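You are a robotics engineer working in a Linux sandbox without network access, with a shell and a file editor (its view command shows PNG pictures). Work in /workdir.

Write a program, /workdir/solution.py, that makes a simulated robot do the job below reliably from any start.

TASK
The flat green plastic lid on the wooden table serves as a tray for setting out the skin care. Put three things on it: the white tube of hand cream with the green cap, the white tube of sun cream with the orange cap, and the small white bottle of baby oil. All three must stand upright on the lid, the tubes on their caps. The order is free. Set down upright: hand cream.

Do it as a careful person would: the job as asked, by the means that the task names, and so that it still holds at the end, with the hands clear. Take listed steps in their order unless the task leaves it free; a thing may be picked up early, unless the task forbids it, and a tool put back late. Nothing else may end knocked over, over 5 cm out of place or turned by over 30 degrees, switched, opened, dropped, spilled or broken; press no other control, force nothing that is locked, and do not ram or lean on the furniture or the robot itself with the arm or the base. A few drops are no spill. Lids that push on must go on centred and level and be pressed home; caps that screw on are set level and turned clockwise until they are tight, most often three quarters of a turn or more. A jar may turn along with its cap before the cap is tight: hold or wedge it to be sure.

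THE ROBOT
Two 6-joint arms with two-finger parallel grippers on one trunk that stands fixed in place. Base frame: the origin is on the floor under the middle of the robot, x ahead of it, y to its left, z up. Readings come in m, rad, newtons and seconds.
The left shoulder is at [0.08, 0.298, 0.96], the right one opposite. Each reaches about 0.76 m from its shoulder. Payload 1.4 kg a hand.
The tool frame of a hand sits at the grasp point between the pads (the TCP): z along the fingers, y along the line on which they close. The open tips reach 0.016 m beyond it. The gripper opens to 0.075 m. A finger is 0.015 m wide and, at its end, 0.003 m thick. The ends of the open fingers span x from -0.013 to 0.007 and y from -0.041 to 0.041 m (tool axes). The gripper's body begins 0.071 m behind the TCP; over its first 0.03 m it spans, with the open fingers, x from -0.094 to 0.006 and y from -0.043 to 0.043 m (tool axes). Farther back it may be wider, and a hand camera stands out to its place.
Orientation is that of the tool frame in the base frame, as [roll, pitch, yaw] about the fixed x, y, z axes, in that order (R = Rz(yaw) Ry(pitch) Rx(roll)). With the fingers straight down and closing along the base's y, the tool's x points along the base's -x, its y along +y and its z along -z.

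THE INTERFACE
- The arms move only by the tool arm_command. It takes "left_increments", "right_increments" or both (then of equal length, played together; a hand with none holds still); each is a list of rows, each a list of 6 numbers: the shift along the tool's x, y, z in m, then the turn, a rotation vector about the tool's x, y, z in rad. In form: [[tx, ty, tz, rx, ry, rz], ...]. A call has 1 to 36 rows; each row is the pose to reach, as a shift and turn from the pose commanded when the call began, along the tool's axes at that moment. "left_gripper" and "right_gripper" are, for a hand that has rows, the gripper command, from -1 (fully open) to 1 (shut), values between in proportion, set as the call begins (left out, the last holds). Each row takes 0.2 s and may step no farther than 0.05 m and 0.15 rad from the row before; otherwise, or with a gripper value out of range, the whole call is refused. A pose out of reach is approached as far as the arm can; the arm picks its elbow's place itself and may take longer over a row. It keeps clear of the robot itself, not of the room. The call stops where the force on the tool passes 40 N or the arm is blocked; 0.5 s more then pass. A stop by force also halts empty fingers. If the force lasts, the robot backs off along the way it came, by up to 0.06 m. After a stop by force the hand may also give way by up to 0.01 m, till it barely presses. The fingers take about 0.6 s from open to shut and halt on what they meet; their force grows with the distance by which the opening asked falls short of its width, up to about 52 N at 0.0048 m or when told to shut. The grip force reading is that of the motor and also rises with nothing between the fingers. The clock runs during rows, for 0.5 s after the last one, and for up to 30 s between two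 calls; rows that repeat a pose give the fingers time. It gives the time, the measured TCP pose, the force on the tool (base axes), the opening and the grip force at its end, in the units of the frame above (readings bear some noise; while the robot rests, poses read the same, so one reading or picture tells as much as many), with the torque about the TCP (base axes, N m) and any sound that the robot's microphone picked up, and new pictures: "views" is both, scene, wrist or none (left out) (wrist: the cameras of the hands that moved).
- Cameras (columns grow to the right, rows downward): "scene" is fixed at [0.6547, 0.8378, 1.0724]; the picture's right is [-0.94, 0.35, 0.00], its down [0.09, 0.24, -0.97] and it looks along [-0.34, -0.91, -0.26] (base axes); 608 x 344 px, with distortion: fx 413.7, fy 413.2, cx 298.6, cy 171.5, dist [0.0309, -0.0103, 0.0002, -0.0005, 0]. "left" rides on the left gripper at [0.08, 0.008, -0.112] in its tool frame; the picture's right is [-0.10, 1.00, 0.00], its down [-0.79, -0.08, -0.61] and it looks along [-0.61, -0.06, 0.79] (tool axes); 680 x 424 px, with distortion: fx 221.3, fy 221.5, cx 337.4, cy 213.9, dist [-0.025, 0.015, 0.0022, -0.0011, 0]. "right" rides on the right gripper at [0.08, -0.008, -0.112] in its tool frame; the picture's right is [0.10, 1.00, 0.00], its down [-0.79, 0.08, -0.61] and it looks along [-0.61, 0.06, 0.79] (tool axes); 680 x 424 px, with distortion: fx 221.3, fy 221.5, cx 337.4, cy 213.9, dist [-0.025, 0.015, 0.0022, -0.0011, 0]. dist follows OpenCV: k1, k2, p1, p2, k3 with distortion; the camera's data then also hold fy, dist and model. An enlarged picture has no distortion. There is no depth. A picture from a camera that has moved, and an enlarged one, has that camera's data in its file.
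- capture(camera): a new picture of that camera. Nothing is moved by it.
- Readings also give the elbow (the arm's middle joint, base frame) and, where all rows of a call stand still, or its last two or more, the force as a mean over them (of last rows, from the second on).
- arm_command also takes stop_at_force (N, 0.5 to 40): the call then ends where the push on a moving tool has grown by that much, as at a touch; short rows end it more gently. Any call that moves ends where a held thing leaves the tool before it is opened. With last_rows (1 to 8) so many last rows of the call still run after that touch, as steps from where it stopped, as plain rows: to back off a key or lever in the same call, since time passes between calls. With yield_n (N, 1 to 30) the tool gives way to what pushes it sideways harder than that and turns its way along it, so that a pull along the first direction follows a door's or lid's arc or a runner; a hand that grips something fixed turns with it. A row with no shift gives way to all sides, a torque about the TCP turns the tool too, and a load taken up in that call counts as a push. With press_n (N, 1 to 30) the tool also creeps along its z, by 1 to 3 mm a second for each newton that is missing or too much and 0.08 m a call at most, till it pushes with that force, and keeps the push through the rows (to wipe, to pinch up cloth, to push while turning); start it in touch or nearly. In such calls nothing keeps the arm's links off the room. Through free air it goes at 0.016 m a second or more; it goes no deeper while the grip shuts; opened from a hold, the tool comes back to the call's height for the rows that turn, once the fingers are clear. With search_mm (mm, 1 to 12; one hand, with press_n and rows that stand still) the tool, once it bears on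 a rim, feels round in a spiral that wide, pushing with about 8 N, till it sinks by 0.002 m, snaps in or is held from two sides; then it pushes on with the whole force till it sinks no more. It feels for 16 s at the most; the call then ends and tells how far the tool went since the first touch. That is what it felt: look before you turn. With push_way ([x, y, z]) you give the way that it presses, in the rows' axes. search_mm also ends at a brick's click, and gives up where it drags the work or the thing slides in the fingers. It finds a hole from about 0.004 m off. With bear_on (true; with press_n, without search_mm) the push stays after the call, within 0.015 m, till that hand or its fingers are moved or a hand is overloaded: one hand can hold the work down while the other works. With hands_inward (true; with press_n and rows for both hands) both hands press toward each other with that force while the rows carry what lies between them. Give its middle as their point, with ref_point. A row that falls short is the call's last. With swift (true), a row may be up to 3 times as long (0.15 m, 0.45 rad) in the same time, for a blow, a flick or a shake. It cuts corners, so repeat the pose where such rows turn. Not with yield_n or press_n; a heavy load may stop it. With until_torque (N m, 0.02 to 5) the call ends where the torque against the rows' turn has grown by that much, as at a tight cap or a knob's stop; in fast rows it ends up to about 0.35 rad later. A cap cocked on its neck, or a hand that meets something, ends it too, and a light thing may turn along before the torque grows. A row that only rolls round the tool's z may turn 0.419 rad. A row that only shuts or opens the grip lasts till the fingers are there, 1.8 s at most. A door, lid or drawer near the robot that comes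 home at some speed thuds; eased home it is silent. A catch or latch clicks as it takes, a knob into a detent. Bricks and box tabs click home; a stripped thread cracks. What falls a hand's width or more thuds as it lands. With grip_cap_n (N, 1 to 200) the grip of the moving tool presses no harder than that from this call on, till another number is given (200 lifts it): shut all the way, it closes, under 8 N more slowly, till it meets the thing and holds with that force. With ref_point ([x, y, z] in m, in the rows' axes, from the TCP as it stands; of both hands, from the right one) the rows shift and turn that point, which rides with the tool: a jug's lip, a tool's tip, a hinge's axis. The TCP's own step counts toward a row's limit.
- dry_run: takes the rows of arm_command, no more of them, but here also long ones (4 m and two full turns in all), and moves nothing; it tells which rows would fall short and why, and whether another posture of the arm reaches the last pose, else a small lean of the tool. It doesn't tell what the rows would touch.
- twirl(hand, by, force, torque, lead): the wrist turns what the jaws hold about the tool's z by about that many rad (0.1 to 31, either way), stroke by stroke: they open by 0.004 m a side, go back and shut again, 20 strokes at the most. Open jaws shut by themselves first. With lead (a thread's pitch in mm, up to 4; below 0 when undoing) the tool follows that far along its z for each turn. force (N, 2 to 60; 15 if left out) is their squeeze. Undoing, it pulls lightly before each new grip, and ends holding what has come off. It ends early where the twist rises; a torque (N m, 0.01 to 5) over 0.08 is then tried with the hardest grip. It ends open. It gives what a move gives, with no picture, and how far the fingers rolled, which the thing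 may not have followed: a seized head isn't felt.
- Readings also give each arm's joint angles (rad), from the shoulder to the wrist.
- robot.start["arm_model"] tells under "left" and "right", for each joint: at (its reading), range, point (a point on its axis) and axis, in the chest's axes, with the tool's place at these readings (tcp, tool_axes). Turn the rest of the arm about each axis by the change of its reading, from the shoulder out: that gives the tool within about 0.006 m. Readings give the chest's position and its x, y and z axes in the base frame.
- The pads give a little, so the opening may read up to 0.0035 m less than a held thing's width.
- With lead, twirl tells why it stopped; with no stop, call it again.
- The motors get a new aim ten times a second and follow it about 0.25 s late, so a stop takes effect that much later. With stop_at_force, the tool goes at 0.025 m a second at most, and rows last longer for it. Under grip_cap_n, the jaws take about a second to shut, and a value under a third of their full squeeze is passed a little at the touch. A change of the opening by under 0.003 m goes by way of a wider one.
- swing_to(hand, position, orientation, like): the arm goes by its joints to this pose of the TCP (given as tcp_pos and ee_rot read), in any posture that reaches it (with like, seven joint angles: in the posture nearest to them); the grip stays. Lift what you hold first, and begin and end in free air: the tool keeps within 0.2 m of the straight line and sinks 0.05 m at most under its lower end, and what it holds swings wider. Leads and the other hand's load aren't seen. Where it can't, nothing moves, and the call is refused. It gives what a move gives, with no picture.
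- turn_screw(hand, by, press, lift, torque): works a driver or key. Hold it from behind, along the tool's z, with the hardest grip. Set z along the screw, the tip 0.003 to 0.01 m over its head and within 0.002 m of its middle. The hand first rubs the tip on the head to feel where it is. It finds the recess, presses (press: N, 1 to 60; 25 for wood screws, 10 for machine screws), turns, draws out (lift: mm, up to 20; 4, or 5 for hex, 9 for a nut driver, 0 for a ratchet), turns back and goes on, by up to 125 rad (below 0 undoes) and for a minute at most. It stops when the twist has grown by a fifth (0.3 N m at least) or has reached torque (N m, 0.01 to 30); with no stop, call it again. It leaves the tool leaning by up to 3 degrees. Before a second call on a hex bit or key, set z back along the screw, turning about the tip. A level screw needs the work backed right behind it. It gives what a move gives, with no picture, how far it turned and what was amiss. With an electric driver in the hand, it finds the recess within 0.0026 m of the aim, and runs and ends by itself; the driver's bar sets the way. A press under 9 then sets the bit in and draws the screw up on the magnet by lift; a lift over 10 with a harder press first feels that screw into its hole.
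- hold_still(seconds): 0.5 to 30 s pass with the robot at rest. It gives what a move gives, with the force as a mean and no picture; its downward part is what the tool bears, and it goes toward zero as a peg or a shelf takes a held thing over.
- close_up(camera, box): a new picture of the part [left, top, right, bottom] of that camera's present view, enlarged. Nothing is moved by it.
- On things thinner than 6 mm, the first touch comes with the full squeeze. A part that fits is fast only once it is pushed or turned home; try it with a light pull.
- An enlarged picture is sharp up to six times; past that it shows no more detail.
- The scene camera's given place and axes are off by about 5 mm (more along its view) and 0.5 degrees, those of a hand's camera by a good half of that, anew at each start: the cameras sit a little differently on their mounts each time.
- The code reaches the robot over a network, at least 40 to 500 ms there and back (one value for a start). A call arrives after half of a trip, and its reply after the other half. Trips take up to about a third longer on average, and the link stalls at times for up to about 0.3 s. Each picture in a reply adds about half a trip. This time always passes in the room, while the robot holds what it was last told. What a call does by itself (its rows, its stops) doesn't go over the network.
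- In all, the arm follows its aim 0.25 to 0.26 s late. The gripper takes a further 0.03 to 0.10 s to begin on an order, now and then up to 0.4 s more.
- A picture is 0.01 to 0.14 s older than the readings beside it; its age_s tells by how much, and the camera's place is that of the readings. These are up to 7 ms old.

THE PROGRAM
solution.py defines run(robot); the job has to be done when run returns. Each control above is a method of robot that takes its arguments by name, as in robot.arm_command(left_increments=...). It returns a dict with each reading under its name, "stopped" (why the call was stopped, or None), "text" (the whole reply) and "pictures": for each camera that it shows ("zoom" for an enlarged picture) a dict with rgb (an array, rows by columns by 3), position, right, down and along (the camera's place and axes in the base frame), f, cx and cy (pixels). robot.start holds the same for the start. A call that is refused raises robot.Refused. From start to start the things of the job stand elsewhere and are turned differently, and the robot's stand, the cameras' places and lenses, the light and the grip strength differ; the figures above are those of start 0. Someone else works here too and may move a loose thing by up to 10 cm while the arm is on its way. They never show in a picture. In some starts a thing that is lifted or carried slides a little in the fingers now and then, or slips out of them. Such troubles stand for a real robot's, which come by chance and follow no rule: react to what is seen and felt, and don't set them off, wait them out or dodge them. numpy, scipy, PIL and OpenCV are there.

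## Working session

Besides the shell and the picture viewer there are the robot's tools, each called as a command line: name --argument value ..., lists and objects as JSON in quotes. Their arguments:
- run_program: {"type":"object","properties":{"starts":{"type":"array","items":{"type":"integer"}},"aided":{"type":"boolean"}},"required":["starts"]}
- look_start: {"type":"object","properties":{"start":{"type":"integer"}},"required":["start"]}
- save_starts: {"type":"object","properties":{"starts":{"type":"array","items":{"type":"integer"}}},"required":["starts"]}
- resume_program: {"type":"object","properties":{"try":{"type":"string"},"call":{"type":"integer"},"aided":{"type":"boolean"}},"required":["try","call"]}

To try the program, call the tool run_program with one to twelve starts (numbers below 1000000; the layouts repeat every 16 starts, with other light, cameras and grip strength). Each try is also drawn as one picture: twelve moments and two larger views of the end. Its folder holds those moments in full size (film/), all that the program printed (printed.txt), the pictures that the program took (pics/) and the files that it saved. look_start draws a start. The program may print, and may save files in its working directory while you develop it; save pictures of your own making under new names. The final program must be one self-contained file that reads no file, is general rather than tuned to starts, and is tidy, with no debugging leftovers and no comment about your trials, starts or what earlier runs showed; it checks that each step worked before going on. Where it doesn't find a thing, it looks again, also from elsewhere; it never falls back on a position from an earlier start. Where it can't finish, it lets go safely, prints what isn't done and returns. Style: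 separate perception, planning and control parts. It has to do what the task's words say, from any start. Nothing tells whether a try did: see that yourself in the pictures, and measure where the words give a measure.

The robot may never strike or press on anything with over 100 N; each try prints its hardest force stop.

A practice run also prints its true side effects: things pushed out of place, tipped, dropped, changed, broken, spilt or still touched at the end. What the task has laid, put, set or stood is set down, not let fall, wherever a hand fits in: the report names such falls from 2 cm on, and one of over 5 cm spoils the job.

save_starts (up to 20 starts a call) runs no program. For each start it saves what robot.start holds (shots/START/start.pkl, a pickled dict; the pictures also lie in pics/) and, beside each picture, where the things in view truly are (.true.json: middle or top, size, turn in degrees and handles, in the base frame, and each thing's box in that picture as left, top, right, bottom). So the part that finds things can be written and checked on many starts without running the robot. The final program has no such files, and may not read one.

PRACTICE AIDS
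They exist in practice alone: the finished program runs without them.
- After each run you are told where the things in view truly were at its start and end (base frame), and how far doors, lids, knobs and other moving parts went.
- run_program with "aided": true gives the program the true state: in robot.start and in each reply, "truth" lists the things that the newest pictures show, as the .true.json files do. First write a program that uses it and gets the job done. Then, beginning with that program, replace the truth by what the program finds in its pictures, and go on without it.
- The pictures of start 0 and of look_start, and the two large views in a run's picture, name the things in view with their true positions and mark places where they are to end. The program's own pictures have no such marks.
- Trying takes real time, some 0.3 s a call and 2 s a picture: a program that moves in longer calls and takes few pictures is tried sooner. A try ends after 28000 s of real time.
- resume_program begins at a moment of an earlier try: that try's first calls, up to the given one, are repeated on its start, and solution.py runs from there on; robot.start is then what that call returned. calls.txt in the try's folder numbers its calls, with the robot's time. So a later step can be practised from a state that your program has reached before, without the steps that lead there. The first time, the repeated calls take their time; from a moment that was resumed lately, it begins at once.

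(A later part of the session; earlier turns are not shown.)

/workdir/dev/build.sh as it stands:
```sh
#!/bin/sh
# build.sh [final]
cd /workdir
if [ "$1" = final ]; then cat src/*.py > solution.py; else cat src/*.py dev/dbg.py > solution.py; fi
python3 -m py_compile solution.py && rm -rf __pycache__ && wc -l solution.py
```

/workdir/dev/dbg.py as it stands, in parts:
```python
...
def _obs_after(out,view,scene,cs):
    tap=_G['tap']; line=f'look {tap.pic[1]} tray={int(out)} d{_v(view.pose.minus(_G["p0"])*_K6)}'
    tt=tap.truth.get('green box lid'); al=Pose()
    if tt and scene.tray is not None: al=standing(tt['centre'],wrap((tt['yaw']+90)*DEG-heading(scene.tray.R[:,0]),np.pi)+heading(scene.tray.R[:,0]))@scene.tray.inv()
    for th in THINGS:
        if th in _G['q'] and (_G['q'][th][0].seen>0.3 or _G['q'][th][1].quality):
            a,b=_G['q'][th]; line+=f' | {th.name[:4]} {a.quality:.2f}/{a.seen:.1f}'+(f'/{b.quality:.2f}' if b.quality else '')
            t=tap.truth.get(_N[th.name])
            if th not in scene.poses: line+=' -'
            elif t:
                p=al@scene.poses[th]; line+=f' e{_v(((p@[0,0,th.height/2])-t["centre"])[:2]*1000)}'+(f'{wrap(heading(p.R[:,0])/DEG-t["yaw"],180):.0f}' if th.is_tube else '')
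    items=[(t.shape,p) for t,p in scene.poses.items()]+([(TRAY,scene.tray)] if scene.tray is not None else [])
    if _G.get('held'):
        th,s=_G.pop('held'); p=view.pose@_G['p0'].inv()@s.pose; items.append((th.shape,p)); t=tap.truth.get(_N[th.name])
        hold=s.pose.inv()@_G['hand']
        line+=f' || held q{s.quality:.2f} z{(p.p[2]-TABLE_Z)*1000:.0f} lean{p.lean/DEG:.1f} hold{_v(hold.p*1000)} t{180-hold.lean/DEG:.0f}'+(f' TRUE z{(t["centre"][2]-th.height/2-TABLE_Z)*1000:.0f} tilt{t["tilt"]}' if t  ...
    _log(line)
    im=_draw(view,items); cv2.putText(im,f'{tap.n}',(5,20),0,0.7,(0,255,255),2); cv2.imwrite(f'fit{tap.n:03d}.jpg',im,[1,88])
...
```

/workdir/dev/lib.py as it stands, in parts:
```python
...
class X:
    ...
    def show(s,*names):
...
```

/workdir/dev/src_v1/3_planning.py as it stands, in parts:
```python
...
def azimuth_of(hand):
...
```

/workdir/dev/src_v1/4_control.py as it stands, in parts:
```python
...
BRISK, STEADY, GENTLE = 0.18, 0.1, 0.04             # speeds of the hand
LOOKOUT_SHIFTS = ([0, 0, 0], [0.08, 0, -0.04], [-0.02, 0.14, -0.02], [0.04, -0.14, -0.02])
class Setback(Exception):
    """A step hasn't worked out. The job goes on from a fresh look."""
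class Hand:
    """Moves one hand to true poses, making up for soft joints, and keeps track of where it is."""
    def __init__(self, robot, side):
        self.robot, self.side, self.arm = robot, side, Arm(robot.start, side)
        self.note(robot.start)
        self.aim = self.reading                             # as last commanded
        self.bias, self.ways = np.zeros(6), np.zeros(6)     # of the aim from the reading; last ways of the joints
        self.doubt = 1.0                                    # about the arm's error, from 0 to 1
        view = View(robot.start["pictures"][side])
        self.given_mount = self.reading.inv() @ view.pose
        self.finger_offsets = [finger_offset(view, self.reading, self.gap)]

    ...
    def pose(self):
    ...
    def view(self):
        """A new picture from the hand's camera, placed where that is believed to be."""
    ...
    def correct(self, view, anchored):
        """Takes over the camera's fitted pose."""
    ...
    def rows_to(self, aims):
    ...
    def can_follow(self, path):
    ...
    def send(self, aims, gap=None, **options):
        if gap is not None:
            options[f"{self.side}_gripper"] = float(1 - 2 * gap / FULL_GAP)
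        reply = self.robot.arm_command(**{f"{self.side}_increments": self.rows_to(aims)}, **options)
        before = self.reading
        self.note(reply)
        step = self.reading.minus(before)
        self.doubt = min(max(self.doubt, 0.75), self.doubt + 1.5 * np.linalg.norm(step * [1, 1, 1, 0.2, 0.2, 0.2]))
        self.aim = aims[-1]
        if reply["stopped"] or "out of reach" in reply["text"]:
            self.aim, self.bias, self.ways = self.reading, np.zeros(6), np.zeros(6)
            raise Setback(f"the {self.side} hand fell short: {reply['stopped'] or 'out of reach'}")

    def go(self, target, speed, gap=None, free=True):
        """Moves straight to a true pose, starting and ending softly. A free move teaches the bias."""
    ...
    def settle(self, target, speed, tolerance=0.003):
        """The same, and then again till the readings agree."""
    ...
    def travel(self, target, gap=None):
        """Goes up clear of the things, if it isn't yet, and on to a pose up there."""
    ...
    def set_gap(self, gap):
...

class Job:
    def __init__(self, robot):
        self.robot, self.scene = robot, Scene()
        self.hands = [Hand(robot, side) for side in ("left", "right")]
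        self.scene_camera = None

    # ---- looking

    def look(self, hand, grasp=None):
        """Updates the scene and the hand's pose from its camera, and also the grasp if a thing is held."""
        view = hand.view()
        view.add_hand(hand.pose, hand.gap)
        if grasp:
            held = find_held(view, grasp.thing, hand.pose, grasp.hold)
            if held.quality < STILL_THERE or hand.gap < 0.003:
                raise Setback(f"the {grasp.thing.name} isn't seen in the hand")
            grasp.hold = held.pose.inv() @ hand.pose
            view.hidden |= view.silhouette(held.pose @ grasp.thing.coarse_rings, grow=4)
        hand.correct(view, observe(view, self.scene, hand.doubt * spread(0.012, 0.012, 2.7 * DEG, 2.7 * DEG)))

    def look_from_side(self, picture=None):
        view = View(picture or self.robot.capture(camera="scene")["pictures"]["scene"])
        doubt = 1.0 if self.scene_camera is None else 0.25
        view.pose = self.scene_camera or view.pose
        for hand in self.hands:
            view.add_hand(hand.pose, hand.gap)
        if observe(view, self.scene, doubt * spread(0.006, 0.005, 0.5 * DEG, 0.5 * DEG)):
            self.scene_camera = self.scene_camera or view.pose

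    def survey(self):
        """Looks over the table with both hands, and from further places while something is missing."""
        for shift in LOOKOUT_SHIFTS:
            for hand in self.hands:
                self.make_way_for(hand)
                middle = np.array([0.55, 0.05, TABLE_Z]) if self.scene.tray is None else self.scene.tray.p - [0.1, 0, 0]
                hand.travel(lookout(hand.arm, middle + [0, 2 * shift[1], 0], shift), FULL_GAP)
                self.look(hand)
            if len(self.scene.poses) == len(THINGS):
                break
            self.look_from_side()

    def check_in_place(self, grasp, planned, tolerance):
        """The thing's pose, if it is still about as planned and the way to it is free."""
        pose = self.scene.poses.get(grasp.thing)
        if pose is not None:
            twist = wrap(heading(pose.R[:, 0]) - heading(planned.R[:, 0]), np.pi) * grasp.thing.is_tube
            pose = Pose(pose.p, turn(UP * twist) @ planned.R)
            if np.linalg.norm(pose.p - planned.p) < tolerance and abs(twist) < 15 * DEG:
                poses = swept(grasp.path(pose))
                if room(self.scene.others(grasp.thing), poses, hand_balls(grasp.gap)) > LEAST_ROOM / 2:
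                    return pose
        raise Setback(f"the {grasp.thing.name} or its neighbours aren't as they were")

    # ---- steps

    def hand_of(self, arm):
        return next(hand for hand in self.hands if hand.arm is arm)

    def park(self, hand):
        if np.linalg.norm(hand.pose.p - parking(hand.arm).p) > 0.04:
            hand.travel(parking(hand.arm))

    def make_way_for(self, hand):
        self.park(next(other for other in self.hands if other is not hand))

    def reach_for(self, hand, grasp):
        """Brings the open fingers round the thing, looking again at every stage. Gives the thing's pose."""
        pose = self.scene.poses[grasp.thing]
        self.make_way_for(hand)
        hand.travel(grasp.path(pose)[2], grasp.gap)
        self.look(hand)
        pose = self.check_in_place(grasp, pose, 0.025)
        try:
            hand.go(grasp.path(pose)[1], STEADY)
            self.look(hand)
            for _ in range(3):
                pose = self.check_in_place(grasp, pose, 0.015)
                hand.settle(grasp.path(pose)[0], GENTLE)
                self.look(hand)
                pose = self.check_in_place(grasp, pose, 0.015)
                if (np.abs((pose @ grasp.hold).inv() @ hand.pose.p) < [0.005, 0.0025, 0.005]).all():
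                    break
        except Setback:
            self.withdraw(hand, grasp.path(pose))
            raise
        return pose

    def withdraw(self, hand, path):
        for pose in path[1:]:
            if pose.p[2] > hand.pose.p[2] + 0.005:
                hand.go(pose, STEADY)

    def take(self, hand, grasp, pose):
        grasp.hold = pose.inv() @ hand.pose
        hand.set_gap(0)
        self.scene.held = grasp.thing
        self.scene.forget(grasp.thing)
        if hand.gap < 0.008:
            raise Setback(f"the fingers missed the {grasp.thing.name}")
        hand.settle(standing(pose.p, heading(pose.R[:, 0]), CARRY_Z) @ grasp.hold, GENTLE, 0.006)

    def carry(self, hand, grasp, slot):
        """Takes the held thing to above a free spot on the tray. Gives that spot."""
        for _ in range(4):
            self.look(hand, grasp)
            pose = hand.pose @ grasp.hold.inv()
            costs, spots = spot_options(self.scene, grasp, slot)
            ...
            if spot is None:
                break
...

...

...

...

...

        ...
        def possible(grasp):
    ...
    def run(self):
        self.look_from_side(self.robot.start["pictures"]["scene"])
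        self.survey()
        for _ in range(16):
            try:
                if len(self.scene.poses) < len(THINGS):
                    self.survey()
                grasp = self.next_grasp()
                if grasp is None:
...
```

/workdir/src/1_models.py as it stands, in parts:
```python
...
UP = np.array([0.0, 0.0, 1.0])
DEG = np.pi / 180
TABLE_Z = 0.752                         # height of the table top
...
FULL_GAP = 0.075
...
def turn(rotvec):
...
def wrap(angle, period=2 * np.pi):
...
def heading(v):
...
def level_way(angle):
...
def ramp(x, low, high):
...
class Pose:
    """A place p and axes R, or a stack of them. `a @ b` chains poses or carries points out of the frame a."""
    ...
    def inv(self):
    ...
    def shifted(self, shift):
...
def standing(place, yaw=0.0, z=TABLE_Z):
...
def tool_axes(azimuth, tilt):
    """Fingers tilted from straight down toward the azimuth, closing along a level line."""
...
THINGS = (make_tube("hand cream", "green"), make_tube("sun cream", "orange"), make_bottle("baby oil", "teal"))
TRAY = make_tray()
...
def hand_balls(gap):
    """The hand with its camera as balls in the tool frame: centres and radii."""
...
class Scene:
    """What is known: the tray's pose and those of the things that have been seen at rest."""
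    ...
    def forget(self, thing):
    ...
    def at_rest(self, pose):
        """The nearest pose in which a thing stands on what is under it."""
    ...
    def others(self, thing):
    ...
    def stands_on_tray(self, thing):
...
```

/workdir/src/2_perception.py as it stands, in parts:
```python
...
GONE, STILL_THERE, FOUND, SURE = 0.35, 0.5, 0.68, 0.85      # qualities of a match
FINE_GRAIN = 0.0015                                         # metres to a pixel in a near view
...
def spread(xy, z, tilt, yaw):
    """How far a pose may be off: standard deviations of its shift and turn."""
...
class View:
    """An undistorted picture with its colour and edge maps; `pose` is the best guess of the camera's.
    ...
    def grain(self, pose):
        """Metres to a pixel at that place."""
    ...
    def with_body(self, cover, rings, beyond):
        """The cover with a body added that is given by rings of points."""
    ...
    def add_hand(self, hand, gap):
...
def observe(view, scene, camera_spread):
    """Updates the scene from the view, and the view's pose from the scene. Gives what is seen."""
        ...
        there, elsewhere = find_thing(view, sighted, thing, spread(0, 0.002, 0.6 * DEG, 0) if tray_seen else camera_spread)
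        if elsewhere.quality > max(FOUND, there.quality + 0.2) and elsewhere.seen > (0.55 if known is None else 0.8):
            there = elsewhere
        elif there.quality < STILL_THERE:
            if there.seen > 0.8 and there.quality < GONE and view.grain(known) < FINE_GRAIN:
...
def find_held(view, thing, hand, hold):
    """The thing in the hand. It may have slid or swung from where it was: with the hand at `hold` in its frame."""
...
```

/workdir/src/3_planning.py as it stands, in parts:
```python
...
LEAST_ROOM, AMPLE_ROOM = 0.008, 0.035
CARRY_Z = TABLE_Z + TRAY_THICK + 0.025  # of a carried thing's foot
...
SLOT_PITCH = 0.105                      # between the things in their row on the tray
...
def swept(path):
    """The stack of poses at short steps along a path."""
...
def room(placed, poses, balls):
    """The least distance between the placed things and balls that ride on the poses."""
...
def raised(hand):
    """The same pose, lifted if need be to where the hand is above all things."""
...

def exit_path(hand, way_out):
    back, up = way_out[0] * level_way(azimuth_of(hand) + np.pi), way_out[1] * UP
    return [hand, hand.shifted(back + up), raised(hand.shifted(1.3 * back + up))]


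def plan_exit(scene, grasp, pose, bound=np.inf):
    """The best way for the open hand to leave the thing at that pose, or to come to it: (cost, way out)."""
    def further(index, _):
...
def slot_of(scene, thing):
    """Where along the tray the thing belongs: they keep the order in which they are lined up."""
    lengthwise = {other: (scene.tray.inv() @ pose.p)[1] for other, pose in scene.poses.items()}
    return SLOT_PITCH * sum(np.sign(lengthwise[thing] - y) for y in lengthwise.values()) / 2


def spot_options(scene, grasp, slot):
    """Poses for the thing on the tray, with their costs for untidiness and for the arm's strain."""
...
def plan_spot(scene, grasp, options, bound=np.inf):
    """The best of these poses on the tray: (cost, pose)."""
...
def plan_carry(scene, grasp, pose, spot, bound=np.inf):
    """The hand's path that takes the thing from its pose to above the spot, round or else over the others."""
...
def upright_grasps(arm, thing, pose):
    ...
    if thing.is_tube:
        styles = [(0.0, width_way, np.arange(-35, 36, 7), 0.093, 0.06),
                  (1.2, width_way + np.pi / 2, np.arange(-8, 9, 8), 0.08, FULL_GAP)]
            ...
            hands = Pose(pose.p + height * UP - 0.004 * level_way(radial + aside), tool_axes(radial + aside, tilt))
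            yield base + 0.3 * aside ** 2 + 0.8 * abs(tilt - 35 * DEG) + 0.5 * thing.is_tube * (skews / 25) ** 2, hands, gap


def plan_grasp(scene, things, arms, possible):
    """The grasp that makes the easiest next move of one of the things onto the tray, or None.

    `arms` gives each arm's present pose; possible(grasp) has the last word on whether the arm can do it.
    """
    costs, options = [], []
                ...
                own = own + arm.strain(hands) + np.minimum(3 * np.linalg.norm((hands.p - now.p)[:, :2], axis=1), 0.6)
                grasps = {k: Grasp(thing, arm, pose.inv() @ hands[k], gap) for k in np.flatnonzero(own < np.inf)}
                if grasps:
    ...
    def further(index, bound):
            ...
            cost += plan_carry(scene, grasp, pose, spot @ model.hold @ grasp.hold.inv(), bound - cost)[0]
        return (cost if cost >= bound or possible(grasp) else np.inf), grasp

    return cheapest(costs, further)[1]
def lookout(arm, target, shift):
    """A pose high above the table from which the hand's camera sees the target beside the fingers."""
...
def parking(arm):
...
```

```bash
cd /workdir; grep -n -B8 -A14 "left the tool" runs/009_start8/log.txt | cut -c1-260 | head -60; cat dev/t3.py; cat dev/summ.py
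```

```text
12- 12   20.2   go l [361 250 948] az-39 t50 miss[-0.6 -0.4 -3.1 -0.1 0.6 -0.2] bias[0 -1 2] gap75.1
13- 13   20.2 look left tray=1 d[7 5 -2 -1 1 -0] | hand 1.02/0.9 e[1 -1]2 | sun  0.75/0.7/0.76 e[0 -1]-0 | baby 0.77/0.9/0.77 e[8 -6]
14- 14   23.5   go l [376 237 887] az-39 t50 miss[0.0 0.0 -0.7 -0.2 0.2 0.0] bias[0 -1 2] gap75.1
15- 15   23.5 look left tray=1 d[1 1 -1 -0 0 -0] | hand 0.84/0.8/0.86 e[1 -1]-0 | sun  0.00/0.4/0.78 e[1 -1]90 | baby 0.80/1.0/0.76 e[12 -8]
16- 16   28.1   go l [420 204 837] az-39 t50 miss[-0.2 -0.6 1.5 0.3 -0.1 0.1] bias[0 -0 1] gap75.1
17- 17   28.1 look left tray=1 d[2 1 1 0 0 -0] | hand 0.86/0.6 e[3 -3]-2 | sun  0.00/0.4 e[1 -1]90 | baby 0.65/0.8/0.80 e[8 -4]
18- 17   28.1 == take
19- 18   33.0   gap 0 -> 0.0456
20: 19   35.6    !! arm_command stopped in row 7 (left hand): the held thing left the tool; the commanded pose is now the measured one []
21: 19   35.6 SETBACK the left hand fell short: stopped in row 7 (left hand): the held thing left the tool; the commanded pose is now the measured one
22- 19   35.6 == let_go
23- 20   37.8   gap 0.075 -> 0.0749
24- 21   41.0   go l [383 235 929] az-38 t50 miss[1.9 0.3 1.5 -0.1 -0.3 0.1] bias[-1 -0 -1] gap74.9
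25- 22   41.0 look left tray=1 d[1 -1 -3 -0 -0 -0] | hand 1.03/1.0 e[4 -2]2 | sun  0.88/0.7 e[2 1]0 | baby 0.57/0.8 e[15 -7]
26- 23   43.5   go l [371 245 949] az-38 t50 miss[-0.4 0.0 1.2 0.2 -0.3 0.1] bias[-1 -0 -1] gap74.9
27- 26   43.5 == reach_for baby oil left out(0.05, 0.05) gap0.075
28- 27   47.5   go l [363 249 948] az-39 t50 miss[-1.6 -0.7 -0.7 0.0 -0.1 -0.0] bias[0 0 -1] gap74.9
29- 28   47.5 look left tray=1 d[-0 0 -0 -0 -0 -0] | hand 1.02/1.0 e[4 -2]2 | sun  0.97/0.7 e[2 1]1 | baby 0.64/0.9/0.67 e[17 -8]
30- 29   50.6   go l [376 240 887] az-39 t50 miss[-1.6 0.8 -2.9 0.1 0.4 -0.1] bias[1 -0 0] gap74.9
31- 30   50.6 look left tray=1 d[2 -0 2 0 0 0] | hand 0.89/0.8 e[5 -2]-1 | sun  0.74/0.5/0.71 e[4 -0]3 | baby 0.76/1.0/0.93 e[5 -1]
32- 31   54.5   go l [403 215 837] az-39 t50 miss[2.2 -0.5 0.5 -0.0 0.3 -0.1] bias[-0 0 0] gap74.9
33- 32   54.5 look left tray=1 d[-2 2 2 0 0 -0] | hand 0.87/0.5 e[3 -4]2 | baby 0.75/0.9/0.75 e[9 -3]
34- 33   57.2   go l [407 213 837] az-39 t50 miss[0.3 -0.3 -0.3 0.3 -0.0 -0.1] bias[-0 0 0] gap74.9
35- 34   57.2 look left tray=1 d[-0 0 0 0 0 -0] | hand 0.85/0.5/0.85 e[2 -5]4 | sun  0.00/0.3/0.51 e[4 -0]3 | baby 0.71/0.8/0.82 e[8 -3]
exec(open('/workdir/dev/load.py').read())
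np.set_printoptions(precision=3)
for s in map(int,sys.argv[1:]):
    d,S=shot(s); arms={Arm(d,h):rd(d,h) for h in ('left','right')}
    todo=list(S.poses); line=f'{s:2d}'; t0=time.time()
    while todo:
        g=plan_grasp(S,todo,arms,lambda g:True)
        if g is None: line+=' NONE'; break
        p=S.poses[g.thing]; c,spot=plan_spot(S,g,spot_options(S,g,slot_of(S,g.thing))); cc,path=plan_carry(S,g,p,spot)
        H=p@g.hold; xy=(S.tray.inv()@spot.p)[:2]*1000
        line+=f' | {g.thing.name[:4]} {g.arm.side[0]} h{g.hold.p[2]*1000:.0f} t{180-H.lean/DEG:.0f} az{wrap(azimuth_of(H))/DEG:4.0f} sk{wrap(azimuth_of(g.hold),np.pi)/DEG*g.thing.is_tube:4.0f} {g.way_out[0]:.2f} r{room(S.others(g.thing),swept(g.path(p)),hand_balls(g.gap))*1000:3.0f} {xy[0]:3.0f},{xy[1]:4.0f} c{c:.1f} n{len(path)}'
        S.poses[g.thing]=spot; todo.remove(g.thing)
    print(line,f'{time.time()-t0:.1f}s',flush=True)
import pickle, numpy as np, json, sys, glob
for s in range(16):
    d=pickle.load(open(f'shots/{s}/start.pkl','rb'))
    th={}
    for c in ['scene','left','right']:
        for t in json.load(open(f'shots/{s}/pics/000_{c}.true.json'))['things']:
            th[t['name']]=t
    p=d['pictures']['scene']
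    print(s,'L',d['left_tcp_pos'],'R',d['right_tcp_pos'],'chest',d['chest position'],'cam',p['position'],p['along'],p['f'],p['rgb'].shape, d['pictures']['left']['f'])
    for n,t in th.items():
        if n=='lid': continue
        print('   ',n,t['centre'],t.get('size'),t.get('yaw'),t.get('tilt'),t.get('foot_top_z'))
```

```bash
cd /workdir; python3 - <<'EOF'
import re
p='src/3_planning.py'; s=open(p).read()
def rep(a,b):
    global s
    assert s.count(a)==1,(s.count(a),a)
    s=s.replace(a,b)
rep('''def exit_path(hand, way_out):
    back, up = way_out[0] * level_way(azimuth_of(hand) + np.pi), way_out[1] * UP
    return [hand, hand.shifted(back + up), raised(hand.shifted(1.3 * back + up))]
''','''def exit_path(hand, way_out):
    """A strongly tilted hand steepens as it rises, so that its camera keeps the thing's foot in view."""
    azimuth, tilt = azimuth_of(hand), np.pi - hand.lean
    back, up = way_out[0] * level_way(azimuth + np.pi), way_out[1] * UP
    steeper = tool_axes(azimuth, np.clip(35 * DEG, tilt - 15 * DEG, tilt))
    return [hand, hand.shifted(back + up), raised(Pose(hand.p + 1.3 * back + up, steeper))]
''')
rep('''    """Where along the tray the thing belongs: they keep the order in which they are lined up."""
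    lengthwise = {other: (scene.tray.inv() @ pose.p)[1] for other, pose in scene.poses.items()}
    return SLOT_PITCH * sum(np.sign(lengthwise[thing] - y) for y in lengthwise.values()) / 2
''','''    """Where along the tray the thing belongs: those yet to come share the free slots in their present order."""
    lengthwise = {other: (scene.tray.inv() @ pose.p)[1] for other, pose in scene.poses.items()}
    slots = [-SLOT_PITCH, 0.0, SLOT_PITCH]
    for other, _ in scene.others(thing):
        if scene.stands_on_tray(other):
            del slots[np.abs(np.array(slots) - lengthwise.pop(other)).argmin()]
    return slots[sorted(lengthwise, key=lengthwise.get).index(thing)]
''')
rep("np.arange(-35, 36, 7), 0.093, 0.06),","np.arange(-35, 36, 7), 0.093, 0.068),")
rep('''            yield base + 0.3 * aside ** 2 + 0.8 * abs(tilt - 35 * DEG) + 0.5 * thing.is_tube * (skews / 25) ** 2, hands, gap
''','''            costs = base + 0.3 * aside ** 2 + 0.5 * thing.is_tube * (skews / 25) ** 2
            yield costs + 0.8 * abs(tilt - 35 * DEG) + ramp(tilt, 40 * DEG, 55 * DEG), hands, gap
''')
rep('''def plan_grasp(scene, things, arms, possible):
    """The grasp that makes the easiest next move of one of the things onto the tray, or None.

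    `arms` gives each arm's present pose; possible(grasp) has the last word on whether the arm can do it.
    """''','''def likeness(hands, hand):
    """1 for the poses that are nearly the given one, falling to 0 for those that differ."""
    apart = np.linalg.norm(hands.p - hand.p, axis=-1) + 0.1 * np.linalg.norm(hands.R - hand.R, axis=(-1, -2))
    return ramp(apart, 0.05, 0.02)


def plan_grasp(scene, things, arms, failures):
    """The grasp that makes the easiest next move of one of the things onto the tray, or None.

    `arms` gives each arm's present pose; `failures` are arms with poses in which they have tried in vain.
    """''')
rep('''                grasps = {k: Grasp''','''                own = own + sum(1.5 * likeness(hands, failed) for other, failed in failures if other is arm)
                grasps = {k: Grasp''')
rep("        return (cost if cost >= bound or possible(grasp) else np.inf), grasp\n","        return cost, grasp\n")
open(p,'w').write(s)

p='src/2_perception.py'; s=open(p).read()
rep('''        if elsewhere.quality > max(FOUND, there.quality + 0.2) and elsewhere.seen > (0.55 if known is None else 0.8):
            there = elsewhere
''','''        better = elsewhere.quality > max(FOUND, there.quality + 0.2) and elsewhere.seen > (0.55 if known is None else 0.8)
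        if better and (there.quality < STILL_THERE or view.grain(elsewhere.pose) < FINE_GRAIN):
            there = elsewhere
''')
open(p,'w').write(s)
EOF
sed -i 's/lambda g:True/[]/' dev/t3.py; cat dev/load.py; timeout 200 python3 dev/t3.py 0 1 2 3 4 5 6 7 8 9 10 11 12 13 14 15
```

```text
import glob, pickle, json, sys, time
for _f in sorted(glob.glob('/workdir/src/*.py')): exec(compile(open(_f).read(),_f,'exec'))
sys.path.insert(0,'/workdir/dev')
from sheet import sheet
np.set_printoptions(precision=1,suppress=True,linewidth=200)
K6=np.r_[[1000]*3,[57.3]*3]
NAMES={'hand cream':'hand cream tube','sun cream':'sun cream tube','baby oil':'baby oil bottle'}
def true_scene(things):
    d={t['name']:t for t in things}; S=Scene()
    if 'green box lid' in d: t=d['green box lid']; S.tray=standing(t['centre'],(t['yaw']+90)*DEG)
    for th in THINGS:
        t=d.get(NAMES[th.name])
        if t: S.poses[th]=standing(t['centre'],t['yaw']*DEG,t['foot_top_z'][0])
    return S
def shot(s):
    d=pickle.load(open(f'/workdir/shots/{s}/start.pkl','rb')); th=[]
    for c in ['scene','left','right']: th+=json.load(open(f'/workdir/shots/{s}/pics/000_{c}.true.json'))['things']
    return d,true_scene(th)
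def rd(r,h): return Pose(r[h+'_tcp_pos'],Rotation.from_euler('xyz',r[h+'_ee_rot']).as_matrix())
def overlay(view,items,k=1,hid=True):
    im=cv2.resize(np.clip(view.rgb[:,:,::-1],0,255).astype(np.uint8),None,fx=k,fy=k,interpolation=cv2.INTER_CUBIC)
    if hid:
        cs,_=cv2.findContours(cv2.resize((view.cover<FAR).astype(np.uint8),None,fx=k,fy=k,interpolation=cv2.INTER_NEAREST),cv2.RETR_LIST,cv2.CHAIN_APPROX_NONE); cv2.drawContours(im,cs,-1,(255,255,0),1)
    for shape,pose in items:
        if pose is None: continue
        P,uv,n=outline(view,shape,pose)
        if len(P)<2: continue
        off,q=find_edges(view,uv,n,1.5,shape is TRAY)
        for a,c,d in zip(uv,off,q):
            if np.abs(a).max()<3000: cv2.circle(im,tuple(int(round((v+0.5)*k-0.5)) for v in a),1,(0,0,255) if abs(c)<1.5 and d>0.3 else (255,0,0),-1)
    return im
 0 | baby l h85 t35 az  35 sk   0 0.05 r 76   0, 105 c0.0 n2 | hand l h93 t35 az -13 sk   0 0.05 r 53   0,-105 c0.0 n2 | sun  l h93 t35 az-109 sk  14 0.05 r129   0,   0 c0.0 n2 0.9s
 1 | baby l h85 t35 az   6 sk  -0 0.05 r 74   0, 105 c0.0 n2 | sun  l h93 t35 az -13 sk   0 0.05 r146 -23,   0 c0.1 n2 | hand r h93 t45 az -18 sk   7 0.05 r245 -46,-105 c0.3 n2 0.8s
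 2 | baby l h85 t40 az  -1 sk   0 0.05 r 42 -23, 105 c0.2 n2 | sun  l h93 t40 az -62 sk   7 0.05 r144 -46,   0 c0.2 n2 | hand l h93 t55 az -46 sk  35 0.07 r122 -23,-105 c0.3 n2 0.7s
 3 | baby l h85 t35 az   0 sk   0 0.05 r126   0, 105 c0.1 n2 | sun  l h93 t40 az  43 sk  -7 0.05 r107 -23,   0 c0.1 n2 | hand l h93 t40 az -22 sk  -7 0.05 r244 -46,-105 c0.5 n2 1.2s
 4 | baby l h85 t35 az -50 sk   0 0.05 r 35   0, 105 c0.0 n2 | hand r h93 t40 az  27 sk   0 0.05 r 32   0,-105 c0.0 n2 | sun  l h93 t35 az -98 sk   7 0.05 r117 -23,   0 c0.1 n2 0.9s
 5 | baby l h85 t40 az -38 sk   0 0.05 r127 -46, 105 c0.2 n2 | hand r h93 t40 az -10 sk  14 0.05 r 28   0,-105 c0.0 n2 | sun  r h93 t35 az  15 sk   0 0.05 r143 -46,   0 c0.2 n2 1.1s
 6 | baby l h85 t35 az  18 sk  -0 0.05 r 37   0, 105 c0.0 n2 | sun  l h93 t35 az -97 sk   7 0.05 r102   0,   0 c0.0 n2 | hand l h93 t35 az-107 sk   7 0.05 r128   0,-105 c0.0 n2 0.9s
 7 | baby l h85 t40 az -49 sk  -0 0.05 r 34   0, 105 c0.0 n2 | hand r h93 t40 az -23 sk   7 0.05 r 61 -23,-105 c0.1 n2 | sun  l h93 t40 az  26 sk  -7 0.05 r133 -46,   0 c0.2 n2 1.0s
 8 | baby l h85 t40 az -26 sk  -0 0.05 r 33 -46, 105 c0.2 n3 | sun  l h93 t40 az -83 sk   7 0.05 r146 -69,   0 c0.7 n2 | hand r h93 t55 az   2 sk   0 0.05 r243 -69,-105 c0.8 n2 1.6s
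 9 | hand r h93 t40 az  27 sk   0 0.05 r 84   0,-105 c0.1 n2 | baby l h85 t40 az -36 sk  -0 0.05 r 44 -23, 105 c0.1 n2 | sun  r h93 t40 az  64 sk   0 0.05 r177 -46,   0 c0.2 n2 0.9s
10 | baby l h85 t35 az -31 sk  -0 0.05 r 42   0, 105 c0.0 n2 | sun  l h93 t35 az  -5 sk  -7 0.05 r151 -46,   0 c0.2 n2 | hand r h93 t35 az -53 sk   7 0.05 r179   0,-105 c0.0 n2 0.8s
11 | baby l h85 t40 az -43 sk   0 0.05 r 37 -46, 105 c0.2 n2 | sun  l h93 t40 az  -8 sk  -7 0.05 r174 -69,   0 c0.9 n2 | hand r h93 t40 az -59 sk   7 0.05 r169 -69,-105 c0.9 n2 0.6s
12 | baby l h85 t40 az   0 sk  -0 0.05 r140 -23, 105 c0.1 n2 | sun  l h93 t40 az   0 sk  -7 0.05 r 90 -46,   0 c0.2 n2 | hand l h93 t45 az -62 sk   0 0.05 r163 -69,-105 c0.9 n2 0.7s
13 | baby l h85 t40 az -27 sk  -0 0.05 r 37   0, 105 c0.0 n2 | sun  l h93 t40 az -64 sk   0 0.05 r 83 -23,   0 c0.1 n2 | hand r h93 t40 az -31 sk   7 0.05 r227 -46,-105 c0.3 n2 0.8s
14 | baby l h85 t40 az -19 sk   0 0.05 r 51   0, 105 c0.0 n2 | hand r h93 t40 az  -5 sk   0 0.05 r 90 -23,-105 c0.1 n2 | sun  r h93 t40 az  49 sk   0 0.05 r140 -69,   0 c0.7 n2 0.7s
15 | baby l h85 t40 az -14 sk  -0 0.05 r 94   0, 105 c0.0 n2 | hand r h93 t40 az  75 sk  -7 0.05 r 45 -46,-105 c0.4 n2 | sun  l h93 t40 az  30 sk  -7 0.05 r104 -23,   0 c0.1 n2 0.7s
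```

```bash
cd /workdir; python3 - <<'EOF'
p='src/4_control.py'; s=open(p).read()
i=s.index('class Job:')
s=s[:i]+'''class Job:
    def __init__(self, robot):
        self.robot, self.scene = robot, Scene()
        self.hands = [Hand(robot, side) for side in ("left", "right")]
        self.scene_camera = None
        self.failures = []      # arms with the poses in which a grasp has failed

    # ---- looking

    def look(self, hand, grasp=None):
        """Updates the scene and the hand's pose from its camera, and the grasp of a held thing. Gives what is seen."""
        view = hand.view()
        view.add_hand(hand.pose, hand.gap)
        if grasp:
            held = find_held(view, grasp.thing, hand.pose, grasp.hold)
            if held.quality < STILL_THERE or hand.gap < 0.003:
                raise Setback(f"the {grasp.thing.name} isn't seen in the hand")
            grasp.hold = held.pose.inv() @ hand.pose
            view.cover = view.with_body(view.cover, held.pose @ grasp.thing.coarse_rings, 0.0)
        seen = observe(view, self.scene, hand.doubt * spread(0.012, 0.012, 2.7 * DEG, 2.7 * DEG))
        hand.correct(view, TRAY in seen)
        return seen

    def look_at(self, hand, thing):
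        """The same for a thing right before the hand, which has to show."""
        if thing not in self.look(hand):
            self.scene.forget(thing)
            raise Setback(f"the {thing.name} isn't seen where it should be")

    def look_from_side(self, picture=None):
        view = View(picture or self.robot.capture(camera="scene")["pictures"]["scene"])
        doubt = 1.0 if self.scene_camera is None else 0.25
        view.pose = self.scene_camera or view.pose
        for hand in self.hands:
            view.add_hand(hand.pose, hand.gap)
        seen = observe(view, self.scene, doubt * spread(0.006, 0.005, 0.5 * DEG, 0.5 * DEG))
        if TRAY in seen:
            self.scene_camera = self.scene_camera or view.pose
        return seen

    def survey(self):
        """Looks over the table with both hands, and from further places till all three things have been seen."""
        missing = set(THINGS)
        for shift in LOOKOUT_SHIFTS:
            for hand in self.hands:
                self.make_way_for(hand)
                middle = np.array([0.55, 0.05, TABLE_Z]) if self.scene.tray is None else self.scene.tray.p - [0.1, 0, 0]
                hand.travel(lookout(hand.arm, middle + [0, 2 * shift[1], 0], shift), FULL_GAP)
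                missing -= set(self.look(hand))
            if missing:
                missing -= set(self.look_from_side())
            if not missing and len(self.scene.poses) == len(THINGS):
                break
        for thing in missing:
            self.scene.forget(thing)

    def check_in_place(self, grasp, planned, tolerance):
        """The thing's pose, if it is still about as planned and the way to it is free."""
        pose = self.scene.poses.get(grasp.thing)
        if pose is not None:
            twist = wrap(heading(pose.R[:, 0]) - heading(planned.R[:, 0]), np.pi) * grasp.thing.is_tube
            pose = Pose(pose.p, turn(UP * twist) @ planned.R)
            if np.linalg.norm(pose.p - planned.p) < tolerance and abs(twist) < 15 * DEG:
                poses = swept(grasp.path(pose))
                if room(self.scene.others(grasp.thing), poses, hand_balls(grasp.gap)) > LEAST_ROOM / 2:
                    return pose
        raise Setback(f"the {grasp.thing.name} or its neighbours aren't as they were")

    # ---- steps

    def hand_of(self, arm):
        return next(hand for hand in self.hands if hand.arm is arm)

    def park(self, hand):
        if np.linalg.norm(hand.pose.p - parking(hand.arm).p) > 0.04:
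            hand.travel(parking(hand.arm))

    def make_way_for(self, hand):
        self.park(next(other for other in self.hands if other is not hand))

    def reach_for(self, hand, grasp):
        """Brings the open fingers round the thing, looking again at every stage. Gives the thing's pose."""
        pose = self.scene.poses[grasp.thing]
        self.make_way_for(hand)
        if not hand.can_follow(grasp.path(pose)[::-1]):
            raise Setback(f"the {hand.side} hand can't reach the {grasp.thing.name} this way")
        hand.travel(grasp.path(pose)[2], grasp.gap)
        self.look_at(hand, grasp.thing)
        pose = self.check_in_place(grasp, pose, 0.025)
        try:
            hand.go(grasp.path(pose)[1], STEADY)
            self.look_at(hand, grasp.thing)
            for _ in range(3):
                pose = self.check_in_place(grasp, pose, 0.015)
                hand.settle(grasp.path(pose)[0], GENTLE)
                self.look_at(hand, grasp.thing)
                pose = self.check_in_place(grasp, pose, 0.015)
                if (np.abs((pose @ grasp.hold).inv() @ hand.pose.p) < [0.005, 0.0025, 0.005]).all():
                    break
        except Setback:
            self.withdraw(hand, grasp.path(pose))
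            raise
        return pose

    def withdraw(self, hand, path):
        for pose in path[1:]:
            if pose.p[2] > hand.pose.p[2] + 0.005:
                hand.go(pose, STEADY)

    def take(self, hand, grasp, pose):
        grasp.hold = pose.inv() @ hand.pose
        hand.set_gap(0)
        self.scene.held = grasp.thing
        self.scene.forget(grasp.thing)
        if hand.gap < 0.008:
            raise Setback(f"the fingers missed the {grasp.thing.name}")
        hand.settle(standing(pose.p, heading(pose.R[:, 0]), CARRY_Z) @ grasp.hold, GENTLE, 0.006)

    def carry(self, hand, grasp, slot):
        """Takes the held thing to above a free spot on the tray. Gives that spot."""
        for _ in range(4):
            self.look(hand, grasp)
            pose = hand.pose @ grasp.hold.inv()
            costs, spots = spot_options(self.scene, grasp, slot)
            away = np.linalg.norm((spots.p - pose.p)[:, :2], axis=1)
            away += 0.1 * np.abs(wrap(heading(spots.R[..., 0]) - heading(pose.R[:, 0])))
            _, spot = plan_spot(self.scene, grasp, (costs + 0.5 * ramp(away, 0.01, 0.04), spots))
            if spot is None:
                break
            if np.linalg.norm((spot.p - pose.p)[:2]) < 0.02 and abs(wrap(heading(spot.R[:, 0]) - heading(pose.R[:, 0]))) < 0.3:
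                return spot
            _, path = plan_carry(self.scene, grasp, pose, spot)
            if path is None:
                break
            for corner in path[1:]:
                hand.go(corner, STEADY)
        raise Setback(f"no way to a free spot for the {grasp.thing.name}")

    def set_down(self, hand, grasp, spot):
        """Lowers the held thing upright until the spot bears it."""
        for _ in range(3):
            hand.settle(spot.shifted(0.008 * UP) @ grasp.hold, GENTLE)
            self.look(hand, grasp)
            pose = hand.pose @ grasp.hold.inv()
            spot = standing(spot.p, heading(pose.R[:, 0]), spot.p[2])
            if pose.lean < 3 * DEG and pose.p[2] < spot.p[2] + 0.014:
                break
        self.touch_down(hand, grasp)

    def touch_down(self, hand, grasp):
        rest = self.scene.at_rest(hand.pose @ grasp.hold.inv())
        for depth in np.arange(0.006, 0.03, 0.005):
            target = rest.shifted(-depth * UP) @ grasp.hold
            hand.go(target, GENTLE / 2, free=False)
            if hand.pose.p[2] > target.p[2] + 0.004:
                break

    def let_go(self, hand, grasp):
        """Opens the fingers, backs away, and looks whether the thing stands."""
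        pose = self.scene.at_rest(hand.pose @ grasp.hold.inv())
        grasp.hold = pose.inv() @ hand.pose
        grasp.way_out = plan_exit(self.scene, grasp, pose)[1] or grasp.way_out
        hand.set_gap(grasp.gap)
        self.scene.held, self.scene.poses[grasp.thing] = None, pose
        path = grasp.path(pose)
        hand.go(path[1], GENTLE)
        try:
            self.look_at(hand, grasp.thing)
        finally:
            self.withdraw(hand, path)

    def move_to_tray(self, grasp):
        hand, slot = self.hand_of(grasp.arm), slot_of(self.scene, grasp.thing)
        self.failures.append((grasp.arm, self.scene.poses[grasp.thing] @ grasp.hold))
        pose = self.reach_for(hand, grasp)
        try:
            self.take(hand, grasp, pose)
            self.set_down(hand, grasp, self.carry(hand, grasp, slot))
        except Setback:
            if hand.holds:
                self.touch_down(hand, grasp)
            raise
        finally:
            self.let_go(hand, grasp)
        self.failures.pop()

    # ---- the whole

    def left_to_do(self):
        return [thing for thing in THINGS if not self.scene.stands_on_tray(thing)]

    def next_grasp(self):
        things = [thing for thing in self.left_to_do() if thing in self.scene.poses]
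        return plan_grasp(self.scene, things, {hand.arm: hand.pose for hand in self.hands}, self.failures)

    def run(self):
        """Moves one thing after another. It ends when a survey shows nothing more that can be done."""
        self.look_from_side(self.robot.start["pictures"]["scene"])
        surveyed = False
        for _ in range(24):
            try:
                grasp = self.next_grasp() if surveyed or self.is_in_view() else None
                if grasp:
                    surveyed = False
                    self.move_to_tray(grasp)
                elif surveyed:
                    break
                else:
                    self.survey()
                    surveyed = True
            except Setback as setback:
                print(f"Trying again: {setback}.")
        for hand in self.hands:
            self.park(hand)


def run(robot):
    job = Job(robot)
    job.run()
    for thing in job.left_to_do():
        print(f"Not done: the {thing.name} doesn't stand on the tray.")
'''
s=s.replace('''        self.look_from_side(self.robot.start["pictures"]["scene"])
        surveyed = False
        for _ in range(24):
            try:
                grasp = self.next_grasp() if surveyed or self.is_in_view() else None
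''','''        self.look_from_side(self.robot.start["pictures"]["scene"])
        surveyed = False
        for attempt in range(24):
            try:
                all_known = attempt > 0 and len(self.scene.poses) == len(THINGS)
                grasp = self.next_grasp() if surveyed or all_known else None
''')
def rep(a,b):
    global s
    assert s.count(a)==1,(s.count(a),a)
    s=s.replace(a,b)
rep('''        reply = self.robot.arm_command(**{f"{self.side}_increments": self.rows_to(aims)}, **options)
''','''        try:
            reply = self.robot.arm_command(**{f"{self.side}_increments": self.rows_to(aims)}, **options)
        except self.robot.Refused as refusal:
            raise Setback(f"the {self.side} hand's move was refused: {refusal}") from refusal
''')
rep('''        self.aim = aims[-1]
''','''        self.aim = aims[-1]
        self.holds = (self.holds or gap == 0) and not gap and self.gap > 0.003 and "left the tool" not in reply["text"]
''')
rep('''        self.doubt = 1.0                                    # about the arm's error, from 0 to 1
''','''        self.doubt = 1.0                                    # about the arm's error, from 0 to 1
        self.holds = False
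''')
open(p,'w').write(s)
p='dev/dbg.py'; s=open(p).read()
rep("tray={int(out)}","tray={int(TRAY in out)}")
rep("if th not in scene.poses: line+=' -'","if th not in out: line+=' ?'\n            if th not in scene.poses: line+=' -'")
open(p,'w').write(s)
EOF
dev/build.sh
```

```text
1365 solution.py
```

run_program --starts '[8,9,10,11,12,13,14,15]' --aided true

```text
start 8: the program ran to its end; ended at 268 s after 126 calls; force stops 0; side effects: none; picture: runs/010_start8/film.png
truly, at the start (base frame, m): hand cream tube middle [0.504, -0.143, 0.822], turned 2.0 degrees; green box lid middle [0.712, 0.12, 0.759], turned -90.0 degrees; sun cream tube middle [0.436, 0.134, 0.822], turned 90.0 degrees; baby oil bottle middle [0.405, 0.215, 0.818], turned -178.0 degrees; lid middle [0.405, 0.215, 0.879], turned -178.0 degrees
truly, at the end (base frame, m): hand cream tube middle [0.665, 0.027, 0.835], turned 31.0 degrees; green box lid middle [0.722, 0.134, 0.759], turned -87.0 degrees; sun cream tube middle [0.655, 0.125, 0.835], turned -179.0 degrees; baby oil bottle middle [0.65, 0.234, 0.832], turned 179.0 degrees; lid middle [0.65, 0.234, 0.893], turned 179.0 degrees
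Trying again: the left hand fell short: stopped in row 7 (left hand): the held thing left the tool; the commanded pose is now the measured one.
Trying again: the hand cream or its neighbours aren't as they were.
Trying again: the hand cream isn't seen where it should be.

start 9: the program ran to its end; ended at 154 s after 83 calls; force stops 0; side effects: none; picture: runs/010_start9/film.png
truly, at the start (base frame, m): hand cream tube middle [0.413, -0.227, 0.822], turned 27.0 degrees; green box lid middle [0.65, -0.023, 0.759], turned -90.0 degrees; sun cream tube middle [0.394, -0.064, 0.822], turned -116.0 degrees; baby oil bottle middle [0.406, 0.051, 0.818], turned -3.0 degrees; lid middle [0.406, 0.051, 0.879], turned -3.0 degrees
truly, at the end (base frame, m): hand cream tube middle [0.608, -0.125, 0.835], turned 22.0 degrees; green box lid middle [0.65, -0.023, 0.759], turned -90.0 degrees; sun cream tube middle [0.615, -0.014, 0.835], turned -156.0 degrees; baby oil bottle middle [0.632, 0.08, 0.832], turned 13.0 degrees
truly, parts that move: clamp light button slides from 0 (shut) to 3 (open) mm: -0 at the start, -0 to -0 on the way, -0 at the end

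start 10: the program ran to its end; ended at 187 s after 108 calls; force stops 0; side effects: none; picture: runs/010_start10/film.png
truly, at the start (base frame, m): hand cream tube middle [0.456, -0.26, 0.822], turned -60.0 degrees; green box lid middle [0.6, 0.02, 0.759], turned -90.0 degrees; sun cream tube middle [0.413, 0.003, 0.822], turned -178.0 degrees; baby oil bottle middle [0.393, 0.104, 0.818], turned -17.0 degrees; lid middle [0.393, 0.104, 0.879], turned -17.0 degrees
truly, at the end (base frame, m): hand cream tube middle [0.609, -0.082, 0.835], turned 31.0 degrees; green box lid middle [0.6, 0.02, 0.759], turned -90.0 degrees; sun cream tube middle [0.583, 0.013, 0.835], turned 145.0 degrees; baby oil bottle middle [0.601, 0.126, 0.832], turned -4.0 degrees; clamp light button middle [0.253, 0.573, 0.846], slid to -0.0 (shut 0.0, open 0.003); lid middle [0.601, 0.126, 0.893], turned -4.0 degrees
truly, parts that move: clamp light button slides from 0 (shut) to 3 (open) mm: -0 at the start, -0 to -0 on the way, -0 at the end
Trying again: the sun cream or its neighbours aren't as they were.
Trying again: the sun cream or its neighbours aren't as they were.
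Trying again: the hand cream or its neighbours aren't as they were.
Trying again: the hand cream or its neighbours aren't as they were.

start 11: the program ran to its end; ended at 161 s after 85 calls; force stops 0; side effects: none; picture: runs/010_start11/film.png
truly, at the start (base frame, m): hand cream tube middle [0.549, -0.281, 0.822], turned -66.0 degrees; green box lid middle [0.7, 0.051, 0.759], turned -90.0 degrees; sun cream tube middle [0.478, -0.026, 0.822], turned 179.0 degrees; baby oil bottle middle [0.462, 0.056, 0.818], turned 79.0 degrees; lid middle [0.462, 0.056, 0.879], turned 79.0 degrees; clamp light button middle [0.353, 0.523, 0.846], slid to -0.0 (shut 0.0, open 0.003)
truly, at the end (base frame, m): hand cream tube middle [0.636, -0.052, 0.835], turned 20.0 degrees; green box lid middle [0.7, 0.051, 0.759], turned -90.0 degrees; sun cream tube middle [0.638, 0.051, 0.835], turned 155.0 degrees; baby oil bottle middle [0.679, 0.156, 0.832], turned 109.0 degrees
truly, parts that move: clamp light button slides from 0 (shut) to 3 (open) mm: -0 at the start, -0 to -0 on the way, -0 at the end

start 12: the program ran to its end; ended at 173 s after 92 calls; force stops 0; side effects: none; picture: runs/010_start12/film.png
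truly, at the start (base frame, m): hand cream tube middle [0.507, -0.125, 0.822], turned 118.0 degrees; green box lid middle [0.691, 0.12, 0.759], turned -90.0 degrees; sun cream tube middle [0.504, 0.052, 0.822], turned 7.0 degrees; baby oil bottle middle [0.489, 0.3, 0.818], turned 76.0 degrees; lid middle [0.489, 0.3, 0.879], turned 76.0 degrees
truly, at the end (base frame, m): hand cream tube middle [0.624, 0.013, 0.835], turned 151.0 degrees; green box lid middle [0.691, 0.12, 0.759], turned -90.0 degrees; sun cream tube middle [0.651, 0.12, 0.835], turned -22.0 degrees; baby oil bottle middle [0.668, 0.223, 0.832], turned 68.0 degrees; lid middle [0.668, 0.223, 0.893], turned 68.0 degrees
Trying again: the sun cream or its neighbours aren't as they were.
Trying again: the sun cream or its neighbours aren't as they were.

start 13: the program ran to its end; ended at 158 s after 88 calls; force stops 0; side effects: none; picture: runs/010_start13/film.png
truly, at the start (base frame, m): hand cream tube middle [0.461, -0.151, 0.822], turned -38.0 degrees; green box lid middle [0.65, 0.098, 0.759], turned -90.0 degrees; sun cream tube middle [0.477, -0.014, 0.822], turned 116.0 degrees; baby oil bottle middle [0.458, 0.098, 0.818], turned -6.0 degrees; lid middle [0.458, 0.098, 0.879], turned -6.0 degrees; clamp light button middle [0.303, 0.523, 0.846], slid to -0.0 (shut 0.0, open 0.003)
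truly, at the end (base frame, m): hand cream tube middle [0.61, -0.009, 0.835], turned -9.0 degrees; green box lid middle [0.65, 0.098, 0.759], turned -90.0 degrees; sun cream tube middle [0.637, 0.092, 0.835], turned 180.0 degrees; baby oil bottle middle [0.631, 0.204, 0.832], turned 11.0 degrees; lid middle [0.631, 0.204, 0.893], turned 11.0 degrees
truly, parts that move: clamp light button slides from 0 (shut) to 3 (open) mm: -0 at the start, -0 to -0 on the way, -0 at the end
Trying again: the sun cream or its neighbours aren't as they were.

start 14: the program ran to its end; ended at 146 s after 81 calls; force stops 0; side effects: none; picture: runs/010_start14/film.png
truly, at the start (base frame, m): hand cream tube middle [0.46, -0.147, 0.822], turned -5.0 degrees; green box lid middle [0.65, 0.02, 0.759], turned -90.0 degrees; sun cream tube middle [0.443, 0.036, 0.822], turned 49.0 degrees; baby oil bottle middle [0.448, 0.163, 0.818], turned 154.0 degrees; lid middle [0.448, 0.163, 0.879], turned 154.0 degrees
truly, at the end (base frame, m): hand cream tube middle [0.629, -0.085, 0.835], turned 15.0 degrees; green box lid middle [0.65, 0.02, 0.759], turned -90.0 degrees; sun cream tube middle [0.591, 0.021, 0.835], turned 32.0 degrees; baby oil bottle middle [0.65, 0.126, 0.832], turned 157.0 degrees
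truly, parts that move: clamp light button slides from 0 (shut) to 3 (open) mm: -0 at the start, -0 to -0 on the way, -0 at the end

start 15: the program ran to its end; ended at 143 s after 79 calls; force stops 0; side effects: none; picture: runs/010_start15/film.png
truly, at the start (base frame, m): hand cream tube middle [0.46, -0.052, 0.822], turned 82.0 degrees; green box lid middle [0.65, 0.108, 0.759], turned -90.0 degrees; sun cream tube middle [0.425, 0.032, 0.822], turned -143.0 degrees; baby oil bottle middle [0.435, 0.205, 0.818], turned 69.0 degrees; lid middle [0.435, 0.205, 0.879], turned 69.0 degrees; clamp light button middle [0.303, 0.573, 0.846], slid to -0.0 (shut 0.0, open 0.003)
truly, at the end (base frame, m): hand cream tube middle [0.599, 0.013, 0.835], turned 35.0 degrees; green box lid middle [0.65, 0.108, 0.759], turned -90.0 degrees; sun cream tube middle [0.609, 0.103, 0.835], turned 164.0 degrees; baby oil bottle middle [0.651, 0.215, 0.832], turned 72.0 degrees; lid middle [0.651, 0.215, 0.893], turned 72.0 degrees
truly, parts that move: clamp light button slides from 0 (shut) to 3 (open) mm: -0 at the start, -0 to -0 on the way, -0 at the end
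Trying again: no way to a free spot for the hand cream.
```

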